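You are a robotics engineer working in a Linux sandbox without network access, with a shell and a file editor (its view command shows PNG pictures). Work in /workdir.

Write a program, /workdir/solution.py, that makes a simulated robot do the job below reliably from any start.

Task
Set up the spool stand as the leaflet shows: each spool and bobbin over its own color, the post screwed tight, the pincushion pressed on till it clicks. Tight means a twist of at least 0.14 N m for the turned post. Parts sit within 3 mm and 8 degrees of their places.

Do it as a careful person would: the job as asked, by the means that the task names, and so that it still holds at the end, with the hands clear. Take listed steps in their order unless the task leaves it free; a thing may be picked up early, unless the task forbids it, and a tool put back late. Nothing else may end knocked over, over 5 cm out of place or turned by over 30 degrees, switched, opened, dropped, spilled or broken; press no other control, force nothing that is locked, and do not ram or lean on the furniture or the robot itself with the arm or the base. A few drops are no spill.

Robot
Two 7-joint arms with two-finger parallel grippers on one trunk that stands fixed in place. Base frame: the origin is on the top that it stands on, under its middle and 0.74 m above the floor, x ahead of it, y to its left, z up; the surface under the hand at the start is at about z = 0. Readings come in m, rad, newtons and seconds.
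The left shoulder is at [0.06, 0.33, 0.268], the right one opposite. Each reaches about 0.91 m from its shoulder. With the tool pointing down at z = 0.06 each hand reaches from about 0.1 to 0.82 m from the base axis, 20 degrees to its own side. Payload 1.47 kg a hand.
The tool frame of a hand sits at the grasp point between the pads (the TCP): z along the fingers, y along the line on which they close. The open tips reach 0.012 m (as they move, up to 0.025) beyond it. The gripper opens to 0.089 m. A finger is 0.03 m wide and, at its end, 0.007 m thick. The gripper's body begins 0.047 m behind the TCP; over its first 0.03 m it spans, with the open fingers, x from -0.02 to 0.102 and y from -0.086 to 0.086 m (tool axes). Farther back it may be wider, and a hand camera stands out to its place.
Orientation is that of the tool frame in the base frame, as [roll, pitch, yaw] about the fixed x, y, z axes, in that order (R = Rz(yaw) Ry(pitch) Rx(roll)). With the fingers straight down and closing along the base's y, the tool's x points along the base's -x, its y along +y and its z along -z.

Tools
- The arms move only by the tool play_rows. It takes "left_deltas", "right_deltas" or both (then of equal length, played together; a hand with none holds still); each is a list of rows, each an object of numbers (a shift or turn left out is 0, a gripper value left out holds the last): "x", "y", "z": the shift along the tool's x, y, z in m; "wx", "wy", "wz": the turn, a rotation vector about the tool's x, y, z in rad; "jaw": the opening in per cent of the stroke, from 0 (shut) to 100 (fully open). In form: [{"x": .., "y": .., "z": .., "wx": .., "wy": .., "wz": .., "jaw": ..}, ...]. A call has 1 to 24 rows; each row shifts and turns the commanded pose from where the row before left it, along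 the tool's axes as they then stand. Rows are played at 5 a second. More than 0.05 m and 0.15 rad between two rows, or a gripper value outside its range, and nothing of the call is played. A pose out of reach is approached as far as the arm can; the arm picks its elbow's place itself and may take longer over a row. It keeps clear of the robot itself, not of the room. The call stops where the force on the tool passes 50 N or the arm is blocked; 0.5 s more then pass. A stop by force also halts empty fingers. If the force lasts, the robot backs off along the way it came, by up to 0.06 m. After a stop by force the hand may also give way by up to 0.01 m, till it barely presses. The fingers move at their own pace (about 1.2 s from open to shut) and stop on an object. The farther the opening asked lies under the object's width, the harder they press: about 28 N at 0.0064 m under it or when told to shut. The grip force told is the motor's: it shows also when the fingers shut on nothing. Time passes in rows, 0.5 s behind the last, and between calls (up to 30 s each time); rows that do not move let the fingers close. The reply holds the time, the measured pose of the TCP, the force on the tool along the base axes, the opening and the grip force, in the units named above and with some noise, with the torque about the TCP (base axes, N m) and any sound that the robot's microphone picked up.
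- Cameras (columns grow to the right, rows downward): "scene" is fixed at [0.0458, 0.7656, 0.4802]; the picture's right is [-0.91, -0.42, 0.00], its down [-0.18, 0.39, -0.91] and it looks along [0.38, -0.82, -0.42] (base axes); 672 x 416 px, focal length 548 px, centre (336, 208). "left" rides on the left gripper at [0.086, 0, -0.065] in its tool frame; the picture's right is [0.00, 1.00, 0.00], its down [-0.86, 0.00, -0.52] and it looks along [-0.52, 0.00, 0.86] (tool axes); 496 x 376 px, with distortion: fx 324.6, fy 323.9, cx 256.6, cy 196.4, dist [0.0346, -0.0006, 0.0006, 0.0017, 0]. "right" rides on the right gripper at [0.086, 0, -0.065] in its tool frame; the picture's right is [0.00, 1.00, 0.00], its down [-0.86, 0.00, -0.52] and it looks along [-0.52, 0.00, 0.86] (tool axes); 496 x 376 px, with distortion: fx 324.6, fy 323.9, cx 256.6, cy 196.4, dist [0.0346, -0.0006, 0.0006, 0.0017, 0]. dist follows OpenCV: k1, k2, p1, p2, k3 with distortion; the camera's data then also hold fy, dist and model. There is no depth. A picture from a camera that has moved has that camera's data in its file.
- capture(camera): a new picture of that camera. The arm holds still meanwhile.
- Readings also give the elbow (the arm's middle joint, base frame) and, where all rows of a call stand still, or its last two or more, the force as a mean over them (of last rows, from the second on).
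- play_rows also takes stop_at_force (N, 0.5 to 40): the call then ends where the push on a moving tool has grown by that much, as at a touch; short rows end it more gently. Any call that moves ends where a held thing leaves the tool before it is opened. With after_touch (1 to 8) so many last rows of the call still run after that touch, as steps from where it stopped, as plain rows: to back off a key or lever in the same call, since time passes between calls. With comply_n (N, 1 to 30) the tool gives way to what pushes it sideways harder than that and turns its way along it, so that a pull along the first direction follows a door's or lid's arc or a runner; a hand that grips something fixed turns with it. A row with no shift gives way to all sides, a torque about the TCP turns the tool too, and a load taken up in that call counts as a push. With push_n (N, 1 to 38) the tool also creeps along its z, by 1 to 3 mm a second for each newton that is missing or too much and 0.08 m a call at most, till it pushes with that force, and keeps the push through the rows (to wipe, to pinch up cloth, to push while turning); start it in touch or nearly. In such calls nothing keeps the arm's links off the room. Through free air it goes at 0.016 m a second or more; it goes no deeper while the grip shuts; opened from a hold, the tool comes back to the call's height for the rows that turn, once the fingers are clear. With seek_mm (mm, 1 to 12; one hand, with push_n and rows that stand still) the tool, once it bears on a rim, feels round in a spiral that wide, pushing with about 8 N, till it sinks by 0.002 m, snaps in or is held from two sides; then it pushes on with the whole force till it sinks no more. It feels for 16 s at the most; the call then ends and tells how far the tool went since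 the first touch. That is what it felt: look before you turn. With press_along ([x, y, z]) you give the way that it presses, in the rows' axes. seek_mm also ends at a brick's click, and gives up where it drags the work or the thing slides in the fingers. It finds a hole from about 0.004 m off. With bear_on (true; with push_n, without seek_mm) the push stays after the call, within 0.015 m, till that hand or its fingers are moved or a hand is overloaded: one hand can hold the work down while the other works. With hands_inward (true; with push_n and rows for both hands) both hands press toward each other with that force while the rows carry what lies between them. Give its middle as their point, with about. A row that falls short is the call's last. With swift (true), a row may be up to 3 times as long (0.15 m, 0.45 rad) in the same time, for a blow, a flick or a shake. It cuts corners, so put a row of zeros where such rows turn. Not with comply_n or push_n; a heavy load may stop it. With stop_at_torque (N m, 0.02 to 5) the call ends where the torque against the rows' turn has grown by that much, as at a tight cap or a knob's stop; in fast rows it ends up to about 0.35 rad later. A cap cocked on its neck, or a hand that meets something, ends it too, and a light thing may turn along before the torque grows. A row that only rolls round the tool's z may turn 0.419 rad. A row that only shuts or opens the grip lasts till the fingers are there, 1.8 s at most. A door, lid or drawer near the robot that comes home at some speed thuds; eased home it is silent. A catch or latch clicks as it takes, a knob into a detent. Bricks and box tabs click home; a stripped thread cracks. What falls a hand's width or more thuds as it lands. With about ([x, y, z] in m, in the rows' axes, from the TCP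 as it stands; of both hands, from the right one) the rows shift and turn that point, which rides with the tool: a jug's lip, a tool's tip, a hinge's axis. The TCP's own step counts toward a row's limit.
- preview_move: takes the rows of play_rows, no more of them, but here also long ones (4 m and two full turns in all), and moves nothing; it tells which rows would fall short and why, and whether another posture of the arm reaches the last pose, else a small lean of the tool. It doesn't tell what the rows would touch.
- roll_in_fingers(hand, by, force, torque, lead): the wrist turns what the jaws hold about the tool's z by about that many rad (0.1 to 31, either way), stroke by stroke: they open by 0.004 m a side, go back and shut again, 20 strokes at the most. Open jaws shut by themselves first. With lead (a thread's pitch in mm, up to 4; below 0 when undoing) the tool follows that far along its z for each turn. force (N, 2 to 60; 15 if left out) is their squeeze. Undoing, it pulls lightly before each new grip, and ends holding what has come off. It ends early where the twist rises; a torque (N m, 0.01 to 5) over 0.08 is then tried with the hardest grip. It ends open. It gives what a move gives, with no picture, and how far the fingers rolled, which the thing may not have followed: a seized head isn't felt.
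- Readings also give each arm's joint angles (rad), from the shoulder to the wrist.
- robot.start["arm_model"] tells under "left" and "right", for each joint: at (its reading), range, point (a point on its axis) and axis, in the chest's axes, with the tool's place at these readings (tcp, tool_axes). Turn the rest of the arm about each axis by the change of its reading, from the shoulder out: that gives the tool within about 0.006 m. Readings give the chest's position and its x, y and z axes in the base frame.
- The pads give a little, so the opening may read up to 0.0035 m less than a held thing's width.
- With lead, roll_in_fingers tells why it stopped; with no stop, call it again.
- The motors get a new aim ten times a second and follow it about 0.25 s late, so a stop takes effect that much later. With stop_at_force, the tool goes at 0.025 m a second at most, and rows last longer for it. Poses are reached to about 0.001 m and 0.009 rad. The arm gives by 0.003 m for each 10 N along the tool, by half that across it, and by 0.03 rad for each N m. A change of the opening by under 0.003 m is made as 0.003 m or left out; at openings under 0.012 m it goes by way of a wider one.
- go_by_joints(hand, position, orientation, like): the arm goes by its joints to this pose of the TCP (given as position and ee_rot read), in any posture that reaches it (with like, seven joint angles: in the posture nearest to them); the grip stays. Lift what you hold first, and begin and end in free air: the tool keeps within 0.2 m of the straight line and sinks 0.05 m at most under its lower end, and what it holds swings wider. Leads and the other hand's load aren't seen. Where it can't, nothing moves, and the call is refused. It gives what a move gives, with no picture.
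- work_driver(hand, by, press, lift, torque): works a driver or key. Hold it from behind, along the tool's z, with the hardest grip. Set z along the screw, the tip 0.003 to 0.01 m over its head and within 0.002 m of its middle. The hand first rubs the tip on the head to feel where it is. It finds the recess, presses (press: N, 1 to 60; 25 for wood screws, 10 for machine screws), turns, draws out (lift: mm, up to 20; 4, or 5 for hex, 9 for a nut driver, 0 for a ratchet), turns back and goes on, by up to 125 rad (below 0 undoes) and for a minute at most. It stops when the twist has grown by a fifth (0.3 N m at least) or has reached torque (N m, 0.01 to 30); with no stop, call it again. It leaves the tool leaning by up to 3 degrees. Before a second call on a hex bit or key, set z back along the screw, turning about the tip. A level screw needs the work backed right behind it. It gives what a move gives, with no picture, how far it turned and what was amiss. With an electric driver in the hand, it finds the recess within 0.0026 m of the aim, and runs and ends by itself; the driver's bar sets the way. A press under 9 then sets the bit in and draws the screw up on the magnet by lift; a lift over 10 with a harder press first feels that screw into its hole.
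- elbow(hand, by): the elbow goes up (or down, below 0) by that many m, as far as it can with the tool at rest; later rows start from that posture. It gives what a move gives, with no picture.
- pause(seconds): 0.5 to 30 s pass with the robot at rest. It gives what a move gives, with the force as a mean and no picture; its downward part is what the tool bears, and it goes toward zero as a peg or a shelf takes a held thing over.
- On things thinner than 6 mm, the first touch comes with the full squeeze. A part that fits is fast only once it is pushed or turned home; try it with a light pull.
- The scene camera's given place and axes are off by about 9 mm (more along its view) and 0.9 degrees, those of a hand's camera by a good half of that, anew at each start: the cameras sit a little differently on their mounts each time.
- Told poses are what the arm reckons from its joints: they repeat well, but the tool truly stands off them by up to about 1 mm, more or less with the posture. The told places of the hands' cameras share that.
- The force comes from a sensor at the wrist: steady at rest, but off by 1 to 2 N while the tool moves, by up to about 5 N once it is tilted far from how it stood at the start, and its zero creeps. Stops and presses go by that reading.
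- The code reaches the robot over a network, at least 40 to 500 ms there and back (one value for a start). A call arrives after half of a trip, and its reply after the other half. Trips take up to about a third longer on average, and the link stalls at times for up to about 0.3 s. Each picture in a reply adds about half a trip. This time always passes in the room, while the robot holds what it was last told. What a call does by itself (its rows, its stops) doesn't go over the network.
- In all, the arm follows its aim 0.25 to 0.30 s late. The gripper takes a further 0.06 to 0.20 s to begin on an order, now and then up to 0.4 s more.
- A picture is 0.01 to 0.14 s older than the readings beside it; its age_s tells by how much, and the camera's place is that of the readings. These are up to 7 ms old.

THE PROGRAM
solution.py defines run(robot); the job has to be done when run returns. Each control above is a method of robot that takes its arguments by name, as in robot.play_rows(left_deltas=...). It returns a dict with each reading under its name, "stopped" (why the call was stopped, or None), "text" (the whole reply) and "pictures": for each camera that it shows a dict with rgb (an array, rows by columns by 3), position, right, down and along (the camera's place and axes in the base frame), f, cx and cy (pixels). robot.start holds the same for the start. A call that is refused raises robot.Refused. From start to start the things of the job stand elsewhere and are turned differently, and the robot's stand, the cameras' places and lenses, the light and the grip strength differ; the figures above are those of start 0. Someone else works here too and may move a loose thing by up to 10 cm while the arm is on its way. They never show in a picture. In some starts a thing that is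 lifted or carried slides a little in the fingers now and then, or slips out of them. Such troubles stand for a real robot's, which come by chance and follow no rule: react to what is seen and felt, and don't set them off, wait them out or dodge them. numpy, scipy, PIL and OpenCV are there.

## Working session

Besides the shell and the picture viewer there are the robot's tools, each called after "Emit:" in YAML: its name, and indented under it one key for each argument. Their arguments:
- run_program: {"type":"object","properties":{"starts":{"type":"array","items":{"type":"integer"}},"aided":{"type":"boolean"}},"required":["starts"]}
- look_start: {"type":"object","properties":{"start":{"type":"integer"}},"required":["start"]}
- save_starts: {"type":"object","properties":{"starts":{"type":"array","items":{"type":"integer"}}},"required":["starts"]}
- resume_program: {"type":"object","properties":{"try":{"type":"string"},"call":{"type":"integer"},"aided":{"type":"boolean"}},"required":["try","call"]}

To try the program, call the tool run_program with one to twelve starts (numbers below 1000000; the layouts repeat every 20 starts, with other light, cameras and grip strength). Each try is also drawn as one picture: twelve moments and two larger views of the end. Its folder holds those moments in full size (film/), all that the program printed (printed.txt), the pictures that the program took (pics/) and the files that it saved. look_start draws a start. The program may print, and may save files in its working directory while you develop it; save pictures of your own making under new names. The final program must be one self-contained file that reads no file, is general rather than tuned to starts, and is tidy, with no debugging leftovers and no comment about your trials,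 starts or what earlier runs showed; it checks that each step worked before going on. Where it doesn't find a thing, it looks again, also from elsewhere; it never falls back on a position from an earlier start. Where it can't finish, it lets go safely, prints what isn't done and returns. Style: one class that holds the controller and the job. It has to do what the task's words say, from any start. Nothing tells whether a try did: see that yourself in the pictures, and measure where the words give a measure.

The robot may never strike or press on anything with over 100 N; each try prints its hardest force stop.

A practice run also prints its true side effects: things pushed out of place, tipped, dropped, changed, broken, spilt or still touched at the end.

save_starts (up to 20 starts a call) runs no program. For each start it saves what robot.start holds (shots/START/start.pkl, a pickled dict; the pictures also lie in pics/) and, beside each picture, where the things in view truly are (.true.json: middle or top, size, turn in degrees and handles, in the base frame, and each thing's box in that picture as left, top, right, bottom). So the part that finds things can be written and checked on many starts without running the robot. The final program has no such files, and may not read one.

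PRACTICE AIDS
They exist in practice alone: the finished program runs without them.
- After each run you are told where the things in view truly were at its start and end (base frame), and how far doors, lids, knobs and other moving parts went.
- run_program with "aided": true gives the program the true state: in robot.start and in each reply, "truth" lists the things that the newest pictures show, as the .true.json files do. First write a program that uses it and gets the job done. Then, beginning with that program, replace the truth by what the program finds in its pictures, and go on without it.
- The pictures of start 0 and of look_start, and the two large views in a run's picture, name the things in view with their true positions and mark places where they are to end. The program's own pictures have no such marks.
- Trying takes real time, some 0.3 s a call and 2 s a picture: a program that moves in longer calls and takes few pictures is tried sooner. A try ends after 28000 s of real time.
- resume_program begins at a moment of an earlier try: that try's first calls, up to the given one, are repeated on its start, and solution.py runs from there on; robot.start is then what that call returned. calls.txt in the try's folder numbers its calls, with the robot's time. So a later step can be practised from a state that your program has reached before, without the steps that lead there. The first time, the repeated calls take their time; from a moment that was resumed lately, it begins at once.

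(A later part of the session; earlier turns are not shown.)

```bash
cd /workdir && sed -n 420,490p src/2_vision.py && cat src/3_space.py
```

```text
def mark_edges(kind, view, at, axis, reach):
    """The picture's edges next to a part's expected ones, each with its weight."""
    points, runs = (a @ frame_about(axis).T for a in contour(kind, view, at, axis))
    pixels = project(view, at + points)
    normals = unit((project(view, at + points + runs) - pixels)[:, ::-1] * [1, -1])
    offsets, strength = edge_offsets(view.contrast, pixels, normals, reach)
    strength /= sample(view.rgb, pixels[None])[0].mean(axis=1) + 15
    length = np.linalg.norm(np.cross(runs, unit(view.at - at)), axis=1) / 0.003
    visible = sample(view.clear, pixels[None])[0] * length
    return Record(view=view, points=points, edge=pixels + normals * offsets[:, None], normals=normals,
                  length=length.sum(), visible=visible.sum(), weight=visible * np.clip(strength / 0.15 - 0.2, 0, 1))


def fit_outline(part, views, guess, prior):
    """Move a guess of a part's pose till its edges lie on the pictures' edges.

    `prior(at, axis)` gives further misfits. With the pose come, for each view, the share of the
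    outline that is `seen` and the share of that which is `matched`; then the `share` of the part
    that has its colour, and a `merit` that sums these up.
    """
    def misses(mark, x):
        points = at + x[:3] + mark.points @ turn(frame_about(axis)[:, :2] @ x[3:]).T
        return np.sum((project(mark.view, points) - mark.edge) * mark.normals, axis=1)

    def moved(x):
        return at + x[:3], turn(frame_about(axis)[:, :2] @ x[3:]) @ axis

    def misfit(x):
        return np.concatenate([misses(mark, x) * np.sqrt(mark.weight) for mark in marks]
                              + [prior(*moved(x)), x * [300, 300, 300, 4, 4]])

    at, axis = guess.at, guess.axis
    for reach in (4, 3, 2, 2):
        marks = [mark_edges(part.kind, view, at, axis, reach) for view in views]
        x = least_squares(misfit, np.zeros(5), loss="cauchy", f_scale=reach / 3, x_scale=[1e-3] * 3 + [0.05] * 2,
                          max_nfev=6).x
        matched = np.array([np.sum(mark.weight / (1 + (misses(mark, x) / 1.2) ** 4)) for mark in marks])
        at, axis = moved(x)
    length, visible = np.array([(mark.length, mark.visible + 1e-6) for mark in marks]).T
    shown, due = likeness(part, views, at[None], axis[None])
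    share = shown[0] / (due[0] + 1e-9)
    return Record(at=at, axis=axis, seen=visible / length, matched=matched / visible, share=share,
                  merit=(matched.sum() + 0.25 * share * visible.sum()) / (visible.sum() + 0.3 * length.mean()))


def leaflet_axes(leaflet):
    """The sheet's axes as columns: into it, along its foot, and up its face."""
    return turn(leaflet.yaw * UP) @ turn([0.0, LEAFLET_LEAN, 0.0])


def leaflet_face(leaflet):
    """Points all over the leaflet's printed face."""
    along, up = np.meshgrid(np.linspace(-0.5, 0.5, 15) * LEAFLET_WIDTH, np.linspace(0, LEAFLET_LENGTH, 12))
    return leaflet.at + np.column_stack([0 * up.ravel(), along.ravel(), up.ravel()]) @ leaflet_axes(leaflet).T


def find_furniture(views):
    """The boards and the leaflet, whose place is the middle of its foot."""
    chart = paleness_map(views, 0.75 * BOARD_TOP)
    boards = [find_sheet(chart, size, np.arange(0, np.pi, 0.09)) for size in BOARD_SIZES]
    leaflet = find_sheet(chart, (0.04, LEAFLET_WIDTH), np.arange(-0.7, 0.7, 0.07), open_behind=True)
    leaflet.at = leaflet.at - 0.018 * heading(leaflet.yaw)
    return boards, leaflet


def make_arm(start, hand):
    """An arm's joints and tool as they stand at the readings `rest`."""
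    model, chest, axes = start["arm_model"][hand], np.array(start["chest position"]), np.array(start["chest axes"])
    return Record(rest=np.array(model["at"]), limits=np.array(model["range"]),
                  points=chest + model["point"] @ axes, axes=unit(model["axis"] @ axes), tcp=chest + model["tcp"] @ axes,
                  tool_axes=Rotation.from_matrix((model["tool_axes"] @ axes).T).as_matrix())


def forward(arm, joints):
    """For rows of joint angles: the tool's place and axes, and the joints' points and axes."""
    rotation, shift = np.eye(3), np.zeros((len(joints), 3))
    points, axes = [], []
    for point, axis, angle in zip(arm.points, arm.axes, (joints - arm.rest).T):
        after = rotation @ turn(angle[:, None] * axis)
        points.append(rotation @ point + shift)
        axes.append(after @ axis)
        rotation, shift = after, points[-1] - after @ point
    return rotation @ arm.tcp + shift, rotation @ arm.tool_axes, np.stack(points, 1), np.stack(axes, 1)


def strain(joints):
    """How awkward these postures are."""
    return np.sum(((joints - EASY_POSTURE) * POSTURE_WEIGHTS) ** 2, axis=-1)


def joint_bounds(arm):
    return arm.limits[:, 0] + 0.15, np.minimum(arm.limits[:, 1] - 0.15, MOST_BEND)


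def inverse(arm, places, axes, joints, rounds=40):
    """Joint angles near `joints` that put the tool at these poses, and whether they do."""
    low, high = joint_bounds(arm)
    for step in range(rounds):
        at, now, points, joint_axes = forward(arm, joints)
        error = np.hstack([places - at, 0.3 * Rotation.from_matrix(axes @ now.swapaxes(1, 2)).as_rotvec()])[..., None]
        slopes = np.concatenate([np.cross(joint_axes, at[:, None] - points), 0.3 * joint_axes], axis=-1)
        ease = ((EASY_POSTURE - joints) * POSTURE_WEIGHTS ** 2 * 0.3 * (step < rounds - 15))[..., None]
        slopes = slopes * ~((joints <= low) | (joints >= high))[..., None] if step % 2 else slopes
        change = ease + slopes @ np.linalg.solve(slopes.swapaxes(1, 2) @ slopes + 1e-4 * np.eye(6),
                                                 error - slopes.swapaxes(1, 2) @ ease)
        change = change[..., 0] * 0.4 / np.maximum(np.abs(change).max(axis=1), 0.4)
        joints = np.clip(joints + change, low, high)
    return joints, np.linalg.norm(error[..., 0], axis=1) < 3e-4


def grid_points(xs, ys, zs):
    return np.array(list(product(xs, ys, zs)))


def hand_balls(opening):
    """Balls (x, y, z, radius) in the tool frame that stand for the hand at this opening."""
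    tip, across = tip_reach(opening), np.linspace(-0.015, 0.015, 5)
    finger = [(x, opening / 2 + y, tip - z, radius) for x in across for y, z, radius in (
        (0, 0, 0), (0.007, 0, 0), (0, 0.006, 0), (0.007, 0.006, 0), (0, 0.013, 0), (0.013, 0.011, 0),
        (0, 0.025, 0), (0.014, 0.022, 0.001))]
    finger += [(x, opening / 2 + y, tip - z, radius) for x in (-0.008, 0.008) for y, z, radius in (
        (0.008, 0.036, 0.011), (0.018, 0.048, 0.013), (0.028, 0.062, 0.016), (0.026, 0.078, 0.017))]
    body = [(grid_points((-0.01, 0.01), np.linspace(-0.04, 0.04, 6), (-0.06,)), 0.015),
            (grid_points((-0.02, 0.02), np.linspace(-0.036, 0.036, 4), (-0.088, -0.115, -0.145)), 0.023),
            (grid_points((-0.04,), (0,), (-0.092, -0.112)), 0.021),
            (grid_points((0.086, 0.099), (-0.007, 0.007), (-0.077, -0.09)), 0.016),
            (np.array([(0.07, 0, -0.1), (0.05, 0, -0.112)]), 0.015),
            (grid_points((0,), (0,), (-0.175, -0.205, -0.235, -0.255)), 0.048)]
    return np.vstack([finger, np.multiply(finger, [1, -1, 1, 1])]
                     + [np.column_stack([points, np.full(len(points), radius)]) for points, radius in body])


def working_balls(width, spare):
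    """The hand with its jaws `spare` wider than a part, and its fingers' ends when shut on that."""
    shut = hand_balls(width)
    return np.vstack([hand_balls(width + spare), shut[shut[:, 3] < 0.002]])


def held_balls(part, hold):
    """Points on a held part, as balls in the tool frame."""
    return np.pad(surface(part, hold.at, hold.axis)[::3], ((0, 0), (0, 1)))


def carried(balls, places, axes):
    """Balls in the tool frame, brought to each of these tool poses."""
    middles = places[:, None] + balls[:, :3] @ axes.swapaxes(1, 2)
    return np.concatenate([middles, np.broadcast_to(balls[:, 3:], middles[..., :1].shape)], axis=-1)


def arm_balls(points, axes):
    """Balls that stand for the upper arm, and those for the forearm and wrist, from the joints."""
    def string(first, last, count, radius):
        middles = first[:, None] + (last - first)[:, None] * np.linspace(0, 1, count)[:, None]
        return np.pad(middles, ((0, 0), (0, 0), (0, 1)), constant_values=radius)

    shoulder, elbow, wrist = points[:, 1], points[:, 3], points[:, 4]
    bend = wrist + 0.18 * axes[:, 4] * np.sign(np.sum((elbow - wrist) * axes[:, 4], axis=1, keepdims=True))
    upper = [string(shoulder, points[:, 2], 6, 0.06), string(elbow - 0.04 * axes[:, 3], elbow + 0.04 * axes[:, 3], 2, 0.06)]
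    lower = [string(elbow, bend, 4, 0.06), string(bend, wrist, 5, 0.05),
             string(wrist - 0.035 * axes[:, 5], wrist + 0.035 * axes[:, 5], 2, 0.05)]
    return np.concatenate(upper, axis=1), np.concatenate(lower, axis=1)


def solid(at, half, axes=np.eye(3), margin=0.0):
    """A box with three half sizes, or a cylinder with a radius and a half length, to keep `margin` away from."""
    return Record(at=np.asarray(at, float), half=np.array(half), axes=axes, margin=margin)


def rod(first, last, radius, margin):
    first, last = np.asarray(first, float), np.asarray(last, float)
    return solid((first + last) / 2, (radius, np.linalg.norm(last - first) / 2), frame_about(unit(last - first)), margin)


# The room beside and behind the table, and the mast between the arms.
ROOM_AND_MAST = [solid((0, 1.56, 0), (2, 1, 0.4), margin=0.002), solid((0, -1.62, 0), (2, 1, 0.4), margin=0.002),
                 solid((-1.2, 0, 0), (1, 2, 0.4), margin=0.002), solid((-0.02, 0, 0), (0.1, 0.05, 0.125), margin=0.008),
                 rod((0, 0, 0.1), (-0.18, 0, 0.95), 0.025, 0.01)]


def part_solid(part, margin):
    shape = KINDS[part.kind]
    return solid(part.at, (shape.radius, shape.half), frame_about(part.axis), margin)


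def distance(thing, points):
    local = np.abs((points - thing.at) @ thing.axes)
    if len(thing.half) == 2:
        local = np.stack([np.hypot(local[..., 0], local[..., 1]), local[..., 2]], axis=-1)
    beyond = local - thing.half
    return np.linalg.norm(np.maximum(beyond, 0), axis=-1) + np.minimum(beyond.max(axis=-1), 0) - thing.margin


def clearance(things, balls, enough=0.03):
    """The least room between each row of balls and these solids, up to `enough`."""
    room = np.full(len(balls), enough)
    middle = balls[..., :3].mean(axis=0)
    spread = np.max(np.linalg.norm(balls[..., :3] - middle, axis=-1) + balls[..., 3], axis=0)
    for thing in things:
        near = distance(thing, middle) - spread < enough
        if near.any():
            room = np.minimum(room, np.min(distance(thing, balls[:, near, :3]) - balls[:, near, 3], axis=1))
    return room


def body_clearance(arm, joints, load, things):
    """The least room that a whole arm has in these postures, among solids and from itself."""
    places, axes, points, joint_axes = forward(arm, joints)
    upper, lower = arm_balls(points, joint_axes)
    hand = carried(load, places, axes)
    stout = hand[:, load[:, 3] > 0.01, None]
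    gaps = np.linalg.norm(stout[..., :3] - upper[:, None, :, :3], axis=-1) - stout[..., 3] - upper[:, None, :, 3]
    outer = np.concatenate([lower[:, 3:], hand], axis=1)
    own = np.minimum(gaps.min(axis=(1, 2)), clearance([pillar(arm)], outer)) + 0.008
    return np.minimum(own, clearance(things, np.concatenate([upper[:, 3:], lower[:, :3], outer], axis=1)))


def pillar(arm):
    return rod(arm.points[0] * [1, 1, 0], arm.points[0] + 0.04 * UP, 0.065, 0.005)


def arm_solids(arm, joints):
    """A resting arm with its hand, as solids for the other arm to avoid."""
    (at,), (axes,), (points,), _ = forward(arm, joints[None])
    return [pillar(arm), rod(points[1], points[2], 0.085, 0.02), rod(points[3], points[4], 0.09, 0.02),
            solid(at + axes @ [0.025, 0, -0.14], (0.09, 0.09, 0.165), axes, 0.02)]


def postures(arm, places, axes, load, things, least):
    """For each tool pose the easiest posture with `least` room, and its strain; infinite where there is none."""
    seeds = np.array([EASY_POSTURE + [0, 0, 0, 0, wrist, 0, roll] for wrist, roll in product((0, -1.2, 1.2), (-2, 0, 2))])
    joints, reached = inverse(arm, np.repeat(places, len(seeds), axis=0), np.repeat(axes, len(seeds), axis=0),
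                              np.tile(seeds, (len(places), 1)))
    if reached.any():
        reached[reached] = body_clearance(arm, joints[reached], load, things) >= least
    cost = np.where(reached, strain(joints), np.inf).reshape(len(places), -1)
    return joints.reshape(len(places), -1, 7)[np.arange(len(places)), cost.argmin(axis=1)], cost.min(axis=1)


def raised(arm, joints, lifts):
    """The postures that lift the tool straight up by these heights, as far as that can be done."""
    places, axes, _, _ = forward(arm, joints[None])
    found = [joints]
    for lift in lifts[1:]:
        (higher,), (reached,) = inverse(arm, places + lift * UP, axes, found[-1][None], rounds=15)
        if not reached or np.abs(higher - found[-1]).max() > 0.7:
            break
        found.append(higher)
    return np.array(found)


def is_open_way(arm, first, last, load, things):
    """Whether an even turn of all joints keeps clear. Only next to a tight end may it be as tight as there."""
    length = np.abs((last - first) * [1, 1, 1, 1, 0.8, 0.8, 0.4]).max()
    for spacing in (0.15, 0.025):
        steps = np.linspace(0, 1, 3 + int(length / spacing))
        room = body_clearance(arm, first + steps[:, None] * (last - first), load, things)
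        due = np.minimum(room[0] + 0.04 * length * steps, room[-1] + 0.04 * length * (1 - steps)) - 0.002
        if np.any(room < np.minimum(due, TRAVEL_ROOM)):
            return False
    return True


def in_pieces(arm, first, last):
    """The postures that cut an even turn of all joints into pieces in which the tool goes nearly straight."""
    steps = np.linspace(0, 1, 11)[:, None]
    places = forward(arm, first + steps * (last - first))[0]
    if (np.linalg.norm(places - places[0] - steps * (places[-1] - places[0]), axis=1).max() < 0.14
            and places[:, 2].min() > min(places[0, 2], places[-1, 2]) - 0.03):
        return [last]
    return in_pieces(arm, first, (first + last) / 2) + in_pieces(arm, (first + last) / 2, last)


def find_way(arm, first, last, load, things):
    """A way between two postures: how far to lift the tool first, and the postures to pass from there."""
    def roomy(rows):
        room = body_clearance(arm, rows, load, things)
        return np.flatnonzero(room >= min(TRAVEL_ROOM, room.max() - 0.002))

    lifts = (0.0, 0.025, 0.05, 0.08, 0.115, 0.155, 0.2)
    starts, ends = raised(arm, first, lifts), raised(arm, last, lifts)
    pairs = sorted(product(roomy(starts), roomy(ends)), key=sum)
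    for i, j in pairs:
        if is_open_way(arm, starts[i], ends[j], load, things):
            return lifts[i], in_pieces(arm, starts[i], ends[j])

    (i, j), chance = pairs[len(pairs) // 2], np.random.default_rng(0)
    middles = starts[i] + chance.uniform(size=(400, 1)) * (ends[j] - starts[i])
    middles += chance.uniform(size=(400, 1)) * (EASY_POSTURE - middles + chance.normal(size=(400, 7)) * 0.6)
    middles = np.clip(middles, *joint_bounds(arm))
    middles = middles[body_clearance(arm, middles, load, things) > TRAVEL_ROOM]
    trees = [[starts[i]]], [[ends[j]]]
    for middle in sorted(middles, key=lambda row: np.sum((row - starts[i]) ** 2 + (row - ends[j]) ** 2)):
        for tree in trees:
            nearest = sorted(tree[1:], key=lambda way: np.abs(way[-1] - middle).sum())[:2]
            tree += next(([way + [middle]] for way in tree[:1] + nearest
                          if is_open_way(arm, way[-1], middle, load, things)), [])
        if all(tree[-1][-1] is middle for tree in trees):
            way = trees[0][-1] + trees[1][-1][-2::-1]
            return lifts[i], [piece for a, b in zip(way, way[1:]) for piece in in_pieces(arm, a, b)]
    raise RuntimeError("there is no free way for the arm")


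def is_end_hold(hold_axis):
    """Whether a part with this axis in the tool frame is held by its flat ends, not round its girth."""
    return abs(hold_axis[1]) > 0.5


def across(hold_axis):
    """The tool's axis that stands square to a held part's."""
    return np.eye(3)[0 if is_end_hold(hold_axis) else 1]


def held_width(kind, hold_axis):
    return 2 * (KINDS[kind].half if is_end_hold(hold_axis) else KINDS[kind].radius)


def tool_poses(hold_at, hold_axis, at, axis, sideways):
    """The tool's places and axes, if it holds a part so, the part is there, and `across` it points `sideways`."""
    def frame(first, second):
        first, second = np.broadcast_arrays(first, second)
        second = unit(second - first * np.sum(first * second, axis=-1, keepdims=True))
        return np.stack([first, second, np.cross(first, second)], axis=-1)

    axes = frame(axis, sideways) @ frame(hold_axis, across(hold_axis)).T
    return at - (axes @ hold_at[..., None])[..., 0], axes


def rate_holds(part, tilt, straight):
    """The ways a part can sit between the pads, by slant and offset, with their costs for an end at this tilt.

    A `straight` hold has the part along the tool's z, to be screwed or pressed on.
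    """
    shape = KINDS[part.kind]
    first, last, wanted = np.divide(shape.straight_grip if straight else shape.grip, 1e3)
    slants = np.radians([0.0] if straight else np.arange(-180, 180, 7.5))
    offsets = grid_points([0.0] if straight else np.arange(-0.012, 0.0121, 0.003), (0,), np.arange(-0.009, 0.0151, 0.0015))
    tip = tip_reach(2 * shape.radius)
    axis = np.column_stack([np.sin(slants), 0 * slants, -np.cos(slants)])[:, None]
    at = [0, 0, tip] + offsets * [1, 1, -1] - axis * (first + last) / 2

    touch = at[:, :, None] + axis[:, :, None] * np.linspace(first, last, 15)[:, None]
    inside = np.minimum(0.015 - np.abs(touch[..., 0]), np.minimum(tip - touch[..., 2], touch[..., 2] - tip + 0.026))
    grip = np.clip(inside / shape.bite, 0, 1).mean(axis=-1) * (last - first) / wanted

    body = hand_balls(2 * shape.radius)
    body = body[body[:, 2] < -0.055]
    to_body = body[:, :3] - at[:, :, None]
    nearest = axis[:, :, None] * np.clip(np.sum(to_body * axis[:, :, None], axis=-1), -shape.half, shape.half)[..., None]
    apart = np.min(np.linalg.norm(to_body - nearest, axis=-1) - body[:, 3], axis=-1) > shape.radius + 0.003

    leans = np.angle(np.exp(1j * (slants[:, None] + [tilt, -tilt])))
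    lean = leans[np.arange(len(slants)), np.abs(leans).argmin(axis=1)]
    up = np.column_stack([np.sin(lean), 0 * lean, -np.cos(lean)])[:, None]
    finger_low = np.minimum(*(np.sum(([x, 0, tip] - at) * up, axis=-1) for x in (-0.015, 0.015)))
    overhang = np.maximum(FLOOR_ROOM - hang(part.kind, [0, 0, np.cos(tilt)]) - finger_low, 0)

    cost = (4 * np.maximum(1 - grip, 0) + 1.3 * lean[:, None] ** 2 + overhang / 0.005
            + 2000 * offsets[:, 0] ** 2 + 10 * np.abs(offsets[:, 2] - 0.003))
    usable = (grip > 0.45) & apart & (overhang <= shape.drops[-1]) & (np.abs(lean) < 1.45)[:, None]
    return Record(at=at, axis=axis[:, 0], cost=np.where(usable, cost, np.inf))


def end_holds(part):
    """The ways a part that lies flat can sit between the pads with its ends, with their costs."""
    shape = KINDS[part.kind]
    offsets = grid_points(np.arange(-0.009, 0.0091, 0.003), (0,), np.arange(-0.003, shape.radius - FLOOR_ROOM, 0.0015))
    cost = 1.5 + 5000 * offsets[:, 0] ** 2 + 100 * np.abs(offsets[:, 2] - 0.005)
    return Record(at=([0, 0, tip_reach(2 * shape.half)] + offsets * [1, 1, -1])[None], axis=np.eye(3)[1:2], cost=cost[None])


def column_room(balls, places, axes, rise, things):
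    """The least room for the hand at these poses and on the way straight up from them."""
    lifts = np.append(np.arange(0, min(rise, 0.04), 0.008), np.arange(0.04, rise + 0.01, 0.015))
    low = carried(balls, places, axes)
    return np.min([clearance(things, low + [0, 0, lift, 0]) for lift in lifts], axis=0)


def grasp_options(arm, part, holds, spare, things):
    """The grasps that this arm can make with its jaws `spare` wider than the part, best first."""
    width = held_width(part.kind, holds.axis[0])
    balls = working_balls(width, spare)
    tips = balls[(balls[:, 2] > 0.0) & np.isin(np.abs(balls[:, 0]), (0, 0.015))]
    options = []
    for side, slant in product((1, -1)[:1 + KINDS[part.kind].reversible], range(len(holds.axis))):
        usable = np.flatnonzero(np.isfinite(holds.cost[slant]))
        closings = heading(np.arange(24) * np.pi / 12) @ frame_about(part.axis).T
        places, axes = tool_poses(holds.at[slant, usable, None], holds.axis[slant], part.at, side * part.axis, closings)
        facing = (axes[:, 2, 2] < -0.4) & (np.abs(closings[:, 2]) < 0.72)
        if not usable.size or not facing.any():
            continue
        places, axes = places[:, facing], axes[facing]
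        room = clearance(things, carried(tips, places.reshape(-1, 3), np.tile(axes, (len(usable), 1, 1))))
        cost = holds.cost[slant, usable, None] + np.where(room > 0, np.exp(-np.abs(room) / 0.001), np.inf).reshape(len(usable), -1)
        for k, best in enumerate(cost.argmin(axis=0)):
            if np.isfinite(cost[best, k]):
                options.append(Record(
                    at=places[best, k], axes=axes[k], side=side, opening=width + spare,
                    hold=Record(at=holds.at[slant, usable[best]], axis=holds.axis[slant]),
                    cost=cost[best, k] + 0.6 * np.arccos(min(-axes[k, 2, 2], 1)) ** 2 + 3 * axes[k, 2, 1] ** 2))
    return reachable(arm, sorted(options, key=lambda option: option.cost)[:400], balls, HOVER, things)


def reachable(arm, options, balls, rise, things):
    """Those tool poses that the arm can come down to from `rise` above, with their postures, best first."""
    def poses():
        return np.array([option.at for option in options]), np.array([option.axes for option in options])

    if options:
        for option, room in zip(options, column_room(balls, *poses(), rise, things)):
            loose = [thing for thing in things if thing.margin > FLOOR_ROOM]
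            beside = clearance(loose, carried(balls, option.at[None], option.axes[None]))[0] if room > 0 else 0.0
            option.cost += np.exp(-beside / 0.005) if room > 0 else np.inf
        options = sorted((option for option in options if np.isfinite(option.cost)), key=lambda option: option.cost)[:150]
    if not options:
        return []
    places, axes = poses()
    low, effort = postures(arm, places, axes, balls, things, 0.0)
    high, reached = inverse(arm, places + rise * UP, axes, low, rounds=15)
    reached &= (body_clearance(arm, high, balls, things) > 0) & (np.abs(high - low).max(axis=1) < 0.7)
    for option, joints, cost in zip(options, high, np.where(reached, effort, np.inf)):
        option.joints, option.cost = joints, option.cost + 0.6 * cost
    return sorted((option for option in options if np.isfinite(option.cost)), key=lambda option: option.cost)


def best_placing(arm, part, hold, goals, things):
    """The best way to bring a part that is held so to one of these goals, or None.

    A part that is laid down should point away from the shoulder, to leave room for the next grasp.
    """
    balls = working_balls(held_width(part.kind, hold.axis), 0.008)
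    yaws = np.tile(np.arange(24) * np.pi / 12, 2)
    closings = heading(yaws + np.repeat([np.pi / 2, -np.pi / 2], 24))
    for goal in goals:
        count = 48 if goal.tilt else 24
        ways = (np.sin(goal.tilt) * heading(yaws) + np.cos(goal.tilt) * UP)[:count]
        places, axes = tool_poses(hold.at, hold.axis, goal.at, ways, closings[:count])
        inward = np.maximum(ways @ unit((arm.points[0] - goal.at) * [1, 1, 0]), 0) * (not KINDS[part.kind].reversible)
        for drop in KINDS[part.kind].drops:
            options = [Record(at=at + drop * UP, axes=frame, goal=goal, way=way, drop=drop, cost=drop / 0.005 + cost)
                       for at, frame, way, cost in zip(places, axes, ways, 4 * inward) if frame[2, 2] < -0.1]
            options = reachable(arm, options, balls, goal.rise - drop, things)
            if options:
                return options[0]
    return None


def viewpoints(camera, target, reach, yaws, elevations, aside):
    """Tool poses whose camera sees `target` from these directions, `aside` of the picture's middle."""
    level = np.arcsin(camera.told_axes[2, 2])
    axes = np.array([pointing_down(yaw, level - elevation) for yaw, elevation in zip(yaws, elevations)])
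    return target - axes @ (camera.told_at + camera.told_axes @ [*aside, reach]), axes
```

```bash
cd /workdir && sed -n 1,345p src/4_job.py
```

```text
class SpoolStand:
    """The controller of the two arms, what it knows of the table, and the job."""

    def __init__(self, robot):
        self.robot, self.state = robot, robot.start
        self.troubles = (RuntimeError, robot.Refused)
        self.arms = {hand: make_arm(robot.start, hand) for hand in HANDS}
        self.aims = {hand: self.pose(hand) for hand in HANDS}
        self.cameras = {hand: make_camera(robot.start["pictures"][hand], *self.pose(hand)) for hand in HANDS}
        self.parking, self.parked, self.clicked = {}, set(), False
        self.base, self.leaflet, self.boards, self.load = None, None, [], None
        kinds = [("post", "brown"), *product(("spool", "bobbin"), COLOURS), ("cushion", "red")]
        self.parts = [Record(kind=kind, colour=colour, at=None, axis=UP, last_seen=None, done=False,
                             name={"post": "post", "cushion": "pincushion"}.get(kind, f"{colour} {kind}"))
                      for kind, colour in kinds]

    # ---- The job

    def run(self):
        try:
            self.survey()
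            for part in self.parts:
                below = self.part_below(part)
                if below is None or below.done:
                    self.install(part)
            self.inspect()
        except self.troubles as trouble:
            print(f"Stopping: {trouble}")
        self.withdraw()
        undone = [part.name for part in self.parts if not part.done]
        print(f"Not done: {', '.join(undone)}." if undone else "The spool stand is set up.")

    def part_below(self, part):
        name = {"bobbin": f"{part.colour} spool", "cushion": "post"}.get(part.kind)
        return next((other for other in self.parts if other.name == name), None)

    def install(self, part):
        """Bring one part to its seat, turning it upright on the way and starting anew after a mishap."""
        for _ in range(TRIES):
            try:
                self.move_once(part)
            except self.troubles as trouble:
                print(f"The {part.name}: {trouble}")
                self.recover()
            if part.done:
                print(f"The {part.name} is in place.")
                return

    def move_once(self, part):
        """Pick a part up and bring it as near to its end as one grasp can."""
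        views = self.locate(part)
        started = self.is_started(part)
        if started and part.kind in ("spool", "bobbin"):
            part.done = True
            return
        plan = self.plan(part, (None, *KINDS[part.kind].rests))
        if plan is None:
            part = self.neighbour(part)
            views = self.locate(part)
            plan = self.plan(part, KINDS[part.kind].rests)
        if plan is None:
            raise RuntimeError("no free grasp was found")
        self.grip(plan.hand, part, plan.grasp, views)
        if started and plan.placing.goal.on_stand:
            self.fasten(plan.hand, part)
            return
        self.glide(plan.hand, self.aims[plan.hand][0] + HOVER * UP)
        (self.mount if plan.placing.goal.on_stand else self.set_down)(plan.hand, part, plan.placing)

    def neighbour(self, part):
        """The loose part that most likely blocks the way to this one."""
        gaps = [(distance(part_solid(part, 0.0), surface(other)).min(), k) for k, other in enumerate(self.parts)
                if other is not part and other.at is not None and not other.done]
        if not gaps or min(gaps)[0] > 0.04:
            raise RuntimeError("no free grasp was found")
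        return self.parts[min(gaps)[1]]

    def grip(self, hand, part, grasp, views):
        """Hover over a part, make sure that it is still there, go down and grip it."""
        self.park(self.other(hand))
        self.travel(hand, grasp.at + HOVER * UP, grasp.axes, grasp.joints, grasp.opening)
        view = self.look(hand)
        self.review([view], part)
        views, highest = self.only(part, views + [view]), self.highest_at(part, part.at)
        fit = settle(part, views, fit_outline(part, views, part, resting(part, highest)), highest)
        if not self.shows(part, views[-1]) or np.linalg.norm(fit.at - part.at) > 0.004:
            raise RuntimeError("it has been moved")
        part.at, part.axis = fit.at, fit.axis * np.sign(fit.axis @ part.axis)
        at, axes = tool_poses(grasp.hold.at, grasp.hold.axis, part.at, grasp.side * part.axis,
                              grasp.axes @ across(grasp.hold.axis))
        if column_room(hand_balls(grasp.opening), at[None], axes[None], HOVER, self.solids(hand, part))[0] < -0.002:
            raise RuntimeError("something is in the way of the fingers")
        self.glide(hand, at + (HOVER - 0.01) * UP, axes)
        if self.descend(hand, at, 4.0) > 0.0025:
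            raise RuntimeError("the fingers met something")
        self.set_jaws(hand, 0.0)
        if not -0.0045 < self.opening(hand) - held_width(part.kind, grasp.hold.axis) < 0.003:
            self.set_jaws(hand, grasp.opening)
            raise RuntimeError("the fingers didn't shut on it")
        now, axes = self.pose(hand)
        self.load = Record(hand=hand, part=part, at=(part.at - now) @ axes * [1, 0, 1], axis=grasp.hold.axis)
        part.last_seen, part.at = part.at, None

    def set_down(self, hand, part, placing):
        """Lower the held part onto a free spot till it touches, and let go."""
        self.travel(hand, placing.at + (placing.goal.rise - placing.drop) * UP, placing.axes, placing.joints)
        self.check_hold(self.look(hand))
        at, axes = self.line_up(hand, part, placing.goal.at, placing)
        if self.descend(hand, at - 0.003 * UP * (placing.drop == 0), 2.5) > 0.009:
            raise RuntimeError("the spot to set it down on isn't free")
        self.release(hand)

    def mount(self, hand, part, placing):
        """Bring the held part over its pin, the stud or the tenon, put it on, and check it."""
        self.travel(hand, placing.at + (placing.goal.rise - placing.drop) * UP, placing.axes, placing.joints)
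        for _ in range(3):
            view = self.look(hand)
            self.check_hold(view)
            if not self.check_base(view):
                self.find_base(hand)
                placing = best_placing(self.arms[hand], part, self.load, self.goals(hand, part, None), self.solids(hand))
                if placing is None:
                    break
                self.travel(hand, placing.at + (placing.goal.rise - placing.drop) * UP, placing.axes, placing.joints)
                continue
            at, axes = self.line_up(hand, part, self.seat(part), placing)
            if self.thread_on(hand, part, at, placing.drop):
                return self.fasten(hand, part)
            self.glide(hand, at + (placing.goal.rise - placing.drop) * UP, axes)
        raise RuntimeError("it didn't go on")

    def line_up(self, hand, part, goal, placing):
        """Hover so that the part, as it now sits in the fingers, is straight over a goal. Gives the end pose."""
        at, axes = tool_poses(self.load.at, self.load.axis, goal + placing.drop * UP, placing.way,
                              placing.axes @ across(self.load.axis))
        balls = hand_balls(self.opening(hand) + 0.006)
        for extra in [drop for drop in KINDS[part.kind].drops if drop + placing.drop <= KINDS[part.kind].drops[-1]]:
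            if column_room(balls, at[None] + extra * UP, axes[None], placing.goal.rise, self.solids(hand))[0] > -0.002:
                placing.drop += extra
                self.glide(hand, at + (placing.goal.rise - placing.drop + extra) * UP, axes)
                return at + extra * UP, axes
        raise RuntimeError("it has slid too far in the fingers")

    def thread_on(self, hand, part, at, drop):
        """Lower the held part over its pin, feeling for the hole if it lands on the tip. Tells whether it went on."""
        self.clicked = False
        engaged, end = KINDS[part.kind].engaged, at - 0.0015 * UP * (drop == 0)
        self.descend(hand, end, 3.0)
        for _ in range(2):
            if self.pose(hand)[0][2] - at[2] < engaged:
                return True
            down = -self.aims[hand][1][2]
            self.play(hand, [{}] * 3, push_n=5, seek_mm=5, press_along=down.tolist())
            if self.pose(hand)[0][2] - at[2] > engaged:
                self.descend(hand, np.append(self.aims[hand][0][:2], end[2]), 4.0)
        return self.pose(hand)[0][2] - at[2] < engaged

    def fasten(self, hand, part):
        """Screw or press home a part that has been put on, let go of it, and see that it sits."""
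        if part.kind == "post":
            self.screw_tight(hand, part)
        if part.kind == "cushion":
            self.press_on(hand)
        self.release(hand)
        self.confirm(hand, part)
        if part.kind == "cushion" and not self.clicked:
            self.press_from_above(hand, part)
            self.confirm(hand, part)
        part.done = True

    def screw_tight(self, hand, part):
        """Turn the post down its thread till the twist has risen, and try that twist by a last small turn."""
        self.play(hand, [{}] * 5, push_n=5)
        (now, axes), hold = self.pose(hand), self.load
        self.load, part.at, part.axis = None, self.seat(part), UP
        if abs(hold.at[0]) > 0.001 or angle_between(axes[:, 2], -UP) > 0.025:
            self.set_jaws(hand, 2 * KINDS["post"].radius + 0.008)
            self.glide(hand, np.append((now + axes @ hold.at)[:2], now[2]), pointing_down(np.arctan2(axes[1, 0], axes[0, 0])))
        for _ in range(4):
            self.act(hand, self.robot.roll_in_fingers(hand=hand, by=25, force=20, torque=TRIED_TWIST, lead=1.0))
            if "twist" in (self.state["stopped"] or "") and self.holds_twist(hand):
                return
        raise RuntimeError("it didn't get tight")

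    def holds_twist(self, hand):
        """Whether the post stands up to more than the twist that counts as tight."""
        self.set_jaws(hand, 0.0)
        before = self.twist(hand)
        for _ in range(12):
            at, axes = self.aims[hand]
            self.glide(hand, at, axes @ turn(0.05 * UP))
            twist = self.twist(hand) - before
            if twist > TIGHT_TWIST + 0.03:
                break
        self.set_jaws(hand, 2 * KINDS["post"].radius + 0.012)
        return twist > TIGHT_TWIST + 0.01

    def twist(self, hand):
        self.state = self.robot.pause(seconds=1.0)
        return self.state[f"{hand}_torque"][2]

    def press_on(self, hand):
        """Press straight down, harder and harder, till the pincushion clicks."""
        for push in (24, 31, 38):
            if not self.clicked:
                self.play(hand, [{}] * 8, push_n=push, press_along=(-self.aims[hand][1][2]).tolist())

    def press_from_above(self, hand, part):
        """Press the pincushion with the shut fingertips, in case it slid in the grip before it could click."""
        yaws, top = np.arange(12) * np.pi / 6, self.seat(part) + (KINDS[part.kind].half + tip_reach(0.0)) * UP
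        if not self.go_to_best(hand, np.tile(top + 0.04 * UP, (12, 1)), np.array([pointing_down(yaw) for yaw in yaws]), 0 * yaws):
            raise RuntimeError("it can't be reached from above")
        self.set_jaws(hand, 0.0)
        self.descend(hand, top, 3.0)
        self.press_on(hand)
        self.glide(hand, top + HOVER * UP)

    def release(self, hand):
        """Open the jaws as far as there is room, and lift the hand off."""
        at, axes = self.pose(hand)
        if self.load:
            part, width = self.load.part, self.opening(hand)
            things = self.solids(hand)
            wide = next((width + spare for spare in (0.024, 0.014)
                         if column_room(hand_balls(width + spare), at[None] + 0.002 * UP, axes[None], HOVER, things)[0] > 0),
                        width + 0.008)
            part.at, part.axis, self.load = at + axes @ self.load.at, axes @ self.load.axis, None
            self.set_jaws(hand, wide)
        self.glide(hand, self.aims[hand][0] + 0.015 * UP, step=0.005)
        self.glide(hand, self.aims[hand][0] + (HOVER - 0.015) * UP)

    def confirm(self, hand, part):
        """See whether a part sits on its seat, from where the hand is and, in doubt, from two more sides."""
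        views = [self.look(hand)]
        for _ in range(3):
            if self.sits(part, views):
                part.at, part.axis = self.seat(part), UP
                return
            views.append(self.look_at(hand, self.seat(part), [view.yaw for view in views], elevation=0.85))
        raise RuntimeError("it isn't on its seat")

    def sits(self, part, views):
        seat = Record(at=self.seat(part), axis=UP)
        fit = fit_outline(part, self.only(part, views), seat,
                          lambda at, axis: np.append((at - seat.at)[:2] / 0.0005, axis[:2] / 0.01))
        return fit.merit > 0.35 and fit.share > 0 and np.linalg.norm(fit.at - seat.at) < 0.003

    def inspect(self):
        """Look the whole stand over from three sides."""
        hand, views = self.nearer_hand(self.base.at), []
        for _ in range(3):
            views.append(self.look_at(hand, self.base.at + 0.07 * UP, [view.yaw for view in views], 0.26, 0.8))
            self.check_base(views[-1])
        for part in self.parts:
            part.done = part.done and self.sits(part, views)

    def recover(self):
        """After a mishap: put down what is still held, and get the working hand up and open."""
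        if self.load:
            hand, part = self.load.hand, self.load.part
            try:
                self.glide(hand, self.aims[hand][0] + 0.03 * UP)
                placings = (best_placing(self.arms[hand], part, self.load, self.goals(hand, part, rest), self.solids(hand))
                            for rest in KINDS[part.kind].rests)
                placing = next((placing for placing in placings if placing), None)
                if placing is None:
                    raise RuntimeError("there is no good way to put it down")
                self.set_down(hand, part, placing)
            except self.troubles as trouble:
                print(f"The {part.name}: {trouble}")
                if self.load:
                    self.descend(hand, self.aims[hand][0] * [1, 1, 0], 3.0)
                    self.release(hand)

    def withdraw(self):
        """Let go of everything and bring both hands clear of the work."""
        for step in (self.recover, *(lambda hand=hand: self.park(hand) for hand in HANDS)):
            try:
                step()
            except self.troubles as trouble:
                print(f"While withdrawing: {trouble}")

    # ---- Planning

    def seat(self, part):
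        on_pin = part.kind in ("spool", "bobbin")
        foot = pad_places(self.base)[COLOURS.index(part.colour)] - PAD_TOP * UP if on_pin else self.base.at
        return foot + KINDS[part.kind].seat * UP

    def is_started(self, part):
        """Whether a part has been put on its pin, the stud or the tenon."""
        off, upright = part.at - self.seat(part), abs(part.axis[2]) if KINDS[part.kind].reversible else part.axis[2]
        return np.linalg.norm(off[:2]) < 0.004 and abs(off[2]) < KINDS[part.kind].engaged and upright > 0.98

    def goals(self, hand, part, rest):
        """A part's seat if `rest` is None, else free spots for it to rest on at that tilt in degrees."""
        shape = KINDS[part.kind]
        if rest is None:
            tip = {"post": STUD_TOP, "cushion": KINDS["post"].seat + KINDS["post"].half}.get(part.kind, PIN_TOP)
            return [Record(at=self.seat(part), tilt=0.0, rise=tip + 0.02 - shape.seat + shape.half, on_stand=True)]
        tilt, foot = np.radians(rest), max(shape.radius, shape.half) if rest else shape.r[2] + 0.003
        return [Record(at=spot + hang(part.kind, [0, 0, np.cos(tilt)]) * UP, tilt=tilt, rise=0.05, on_stand=False)
                for spot in self.free_spots(hand, part, foot)]

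    def free_spots(self, hand, part, foot):
        """A few level spots with room all round, near the part and the base."""
        spots = grid_points(np.arange(0.2, 0.5, 0.012), np.arange(-0.42, 0.42, 0.012), (0.0,))
        level = np.ones(len(spots), bool)
        for board in self.boards:
            off_edge = distance(solid(board.at, (*np.divide(board.size, 2), 1.0), turn(board.yaw * UP)), spots)
            level &= np.abs(off_edge) > foot + 0.008
            spots[off_edge < 0, 2] = BOARD_TOP
        loose = [thing for thing in self.solids(hand, part) if thing.margin > FLOOR_ROOM]
        room = np.min([distance(thing, spots + 0.025 * UP) for thing in loose]
                      + [np.linalg.norm(spots - self.base.at, axis=1) - BASE_RADIUS], axis=0) - foot
        from_shoulder = np.linalg.norm((spots - self.arms[hand].points[0])[:, :2], axis=1)
        here = part.last_seen if part.at is None else part.at
        cost = (np.linalg.norm(spots - here, axis=1) + 0.5 * np.linalg.norm(spots - self.base.at, axis=1)
                + 5 * np.maximum(0.06 - room, 0) + 4 * np.maximum(0.3 - from_shoulder, 0)
                + 2 * np.maximum(0.13 - distance(self.leaflet_solid(), spots), 0))
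        cost[~level | (room < 0.025)] = np.inf
        chosen = []
        while len(chosen) < 4 and np.isfinite(cost.min()):
            chosen.append(spots[cost.argmin()])
            cost[np.linalg.norm(spots - chosen[-1], axis=1) < 0.06] = np.inf
        return chosen

    def plan(self, part, rests):
        """The best hand, grasp and placing for one of these ends, counting what is left to do there; or None."""
        tilt = np.degrees(angle_between(part.axis, UP))
        tilt = min(tilt, 180 - tilt) if KINDS[part.kind].reversible else tilt
        plans = []
        for rest in rests:
            left = 0.0 if rest is None else 2.0 + 3.0 * (rest > 45) + 8.0 * (tilt - rest * (rest > 45) < 20)
            for hand in HANDS:
                if all(plan.cost > left for plan in plans):
                    plans += self.plans_for(hand, part, self.goals(hand, part, rest), left + 0.4 * (hand in self.parked))
        return min(plans, key=lambda plan: plan.cost, default=None)

    def plans_for(self, hand, part, goals, cost):
        """This hand's good grasps, each with its placing at one of these goals and its cost on top of `cost`."""
        arm, things, placings, plans = self.arms[hand], self.solids(hand, part), {}, []
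        straight = bool(goals) and goals[0].on_stand and part.kind in ("post", "cushion")
        if not goals or straight and part.axis[2] < 0.98:
            return []
```

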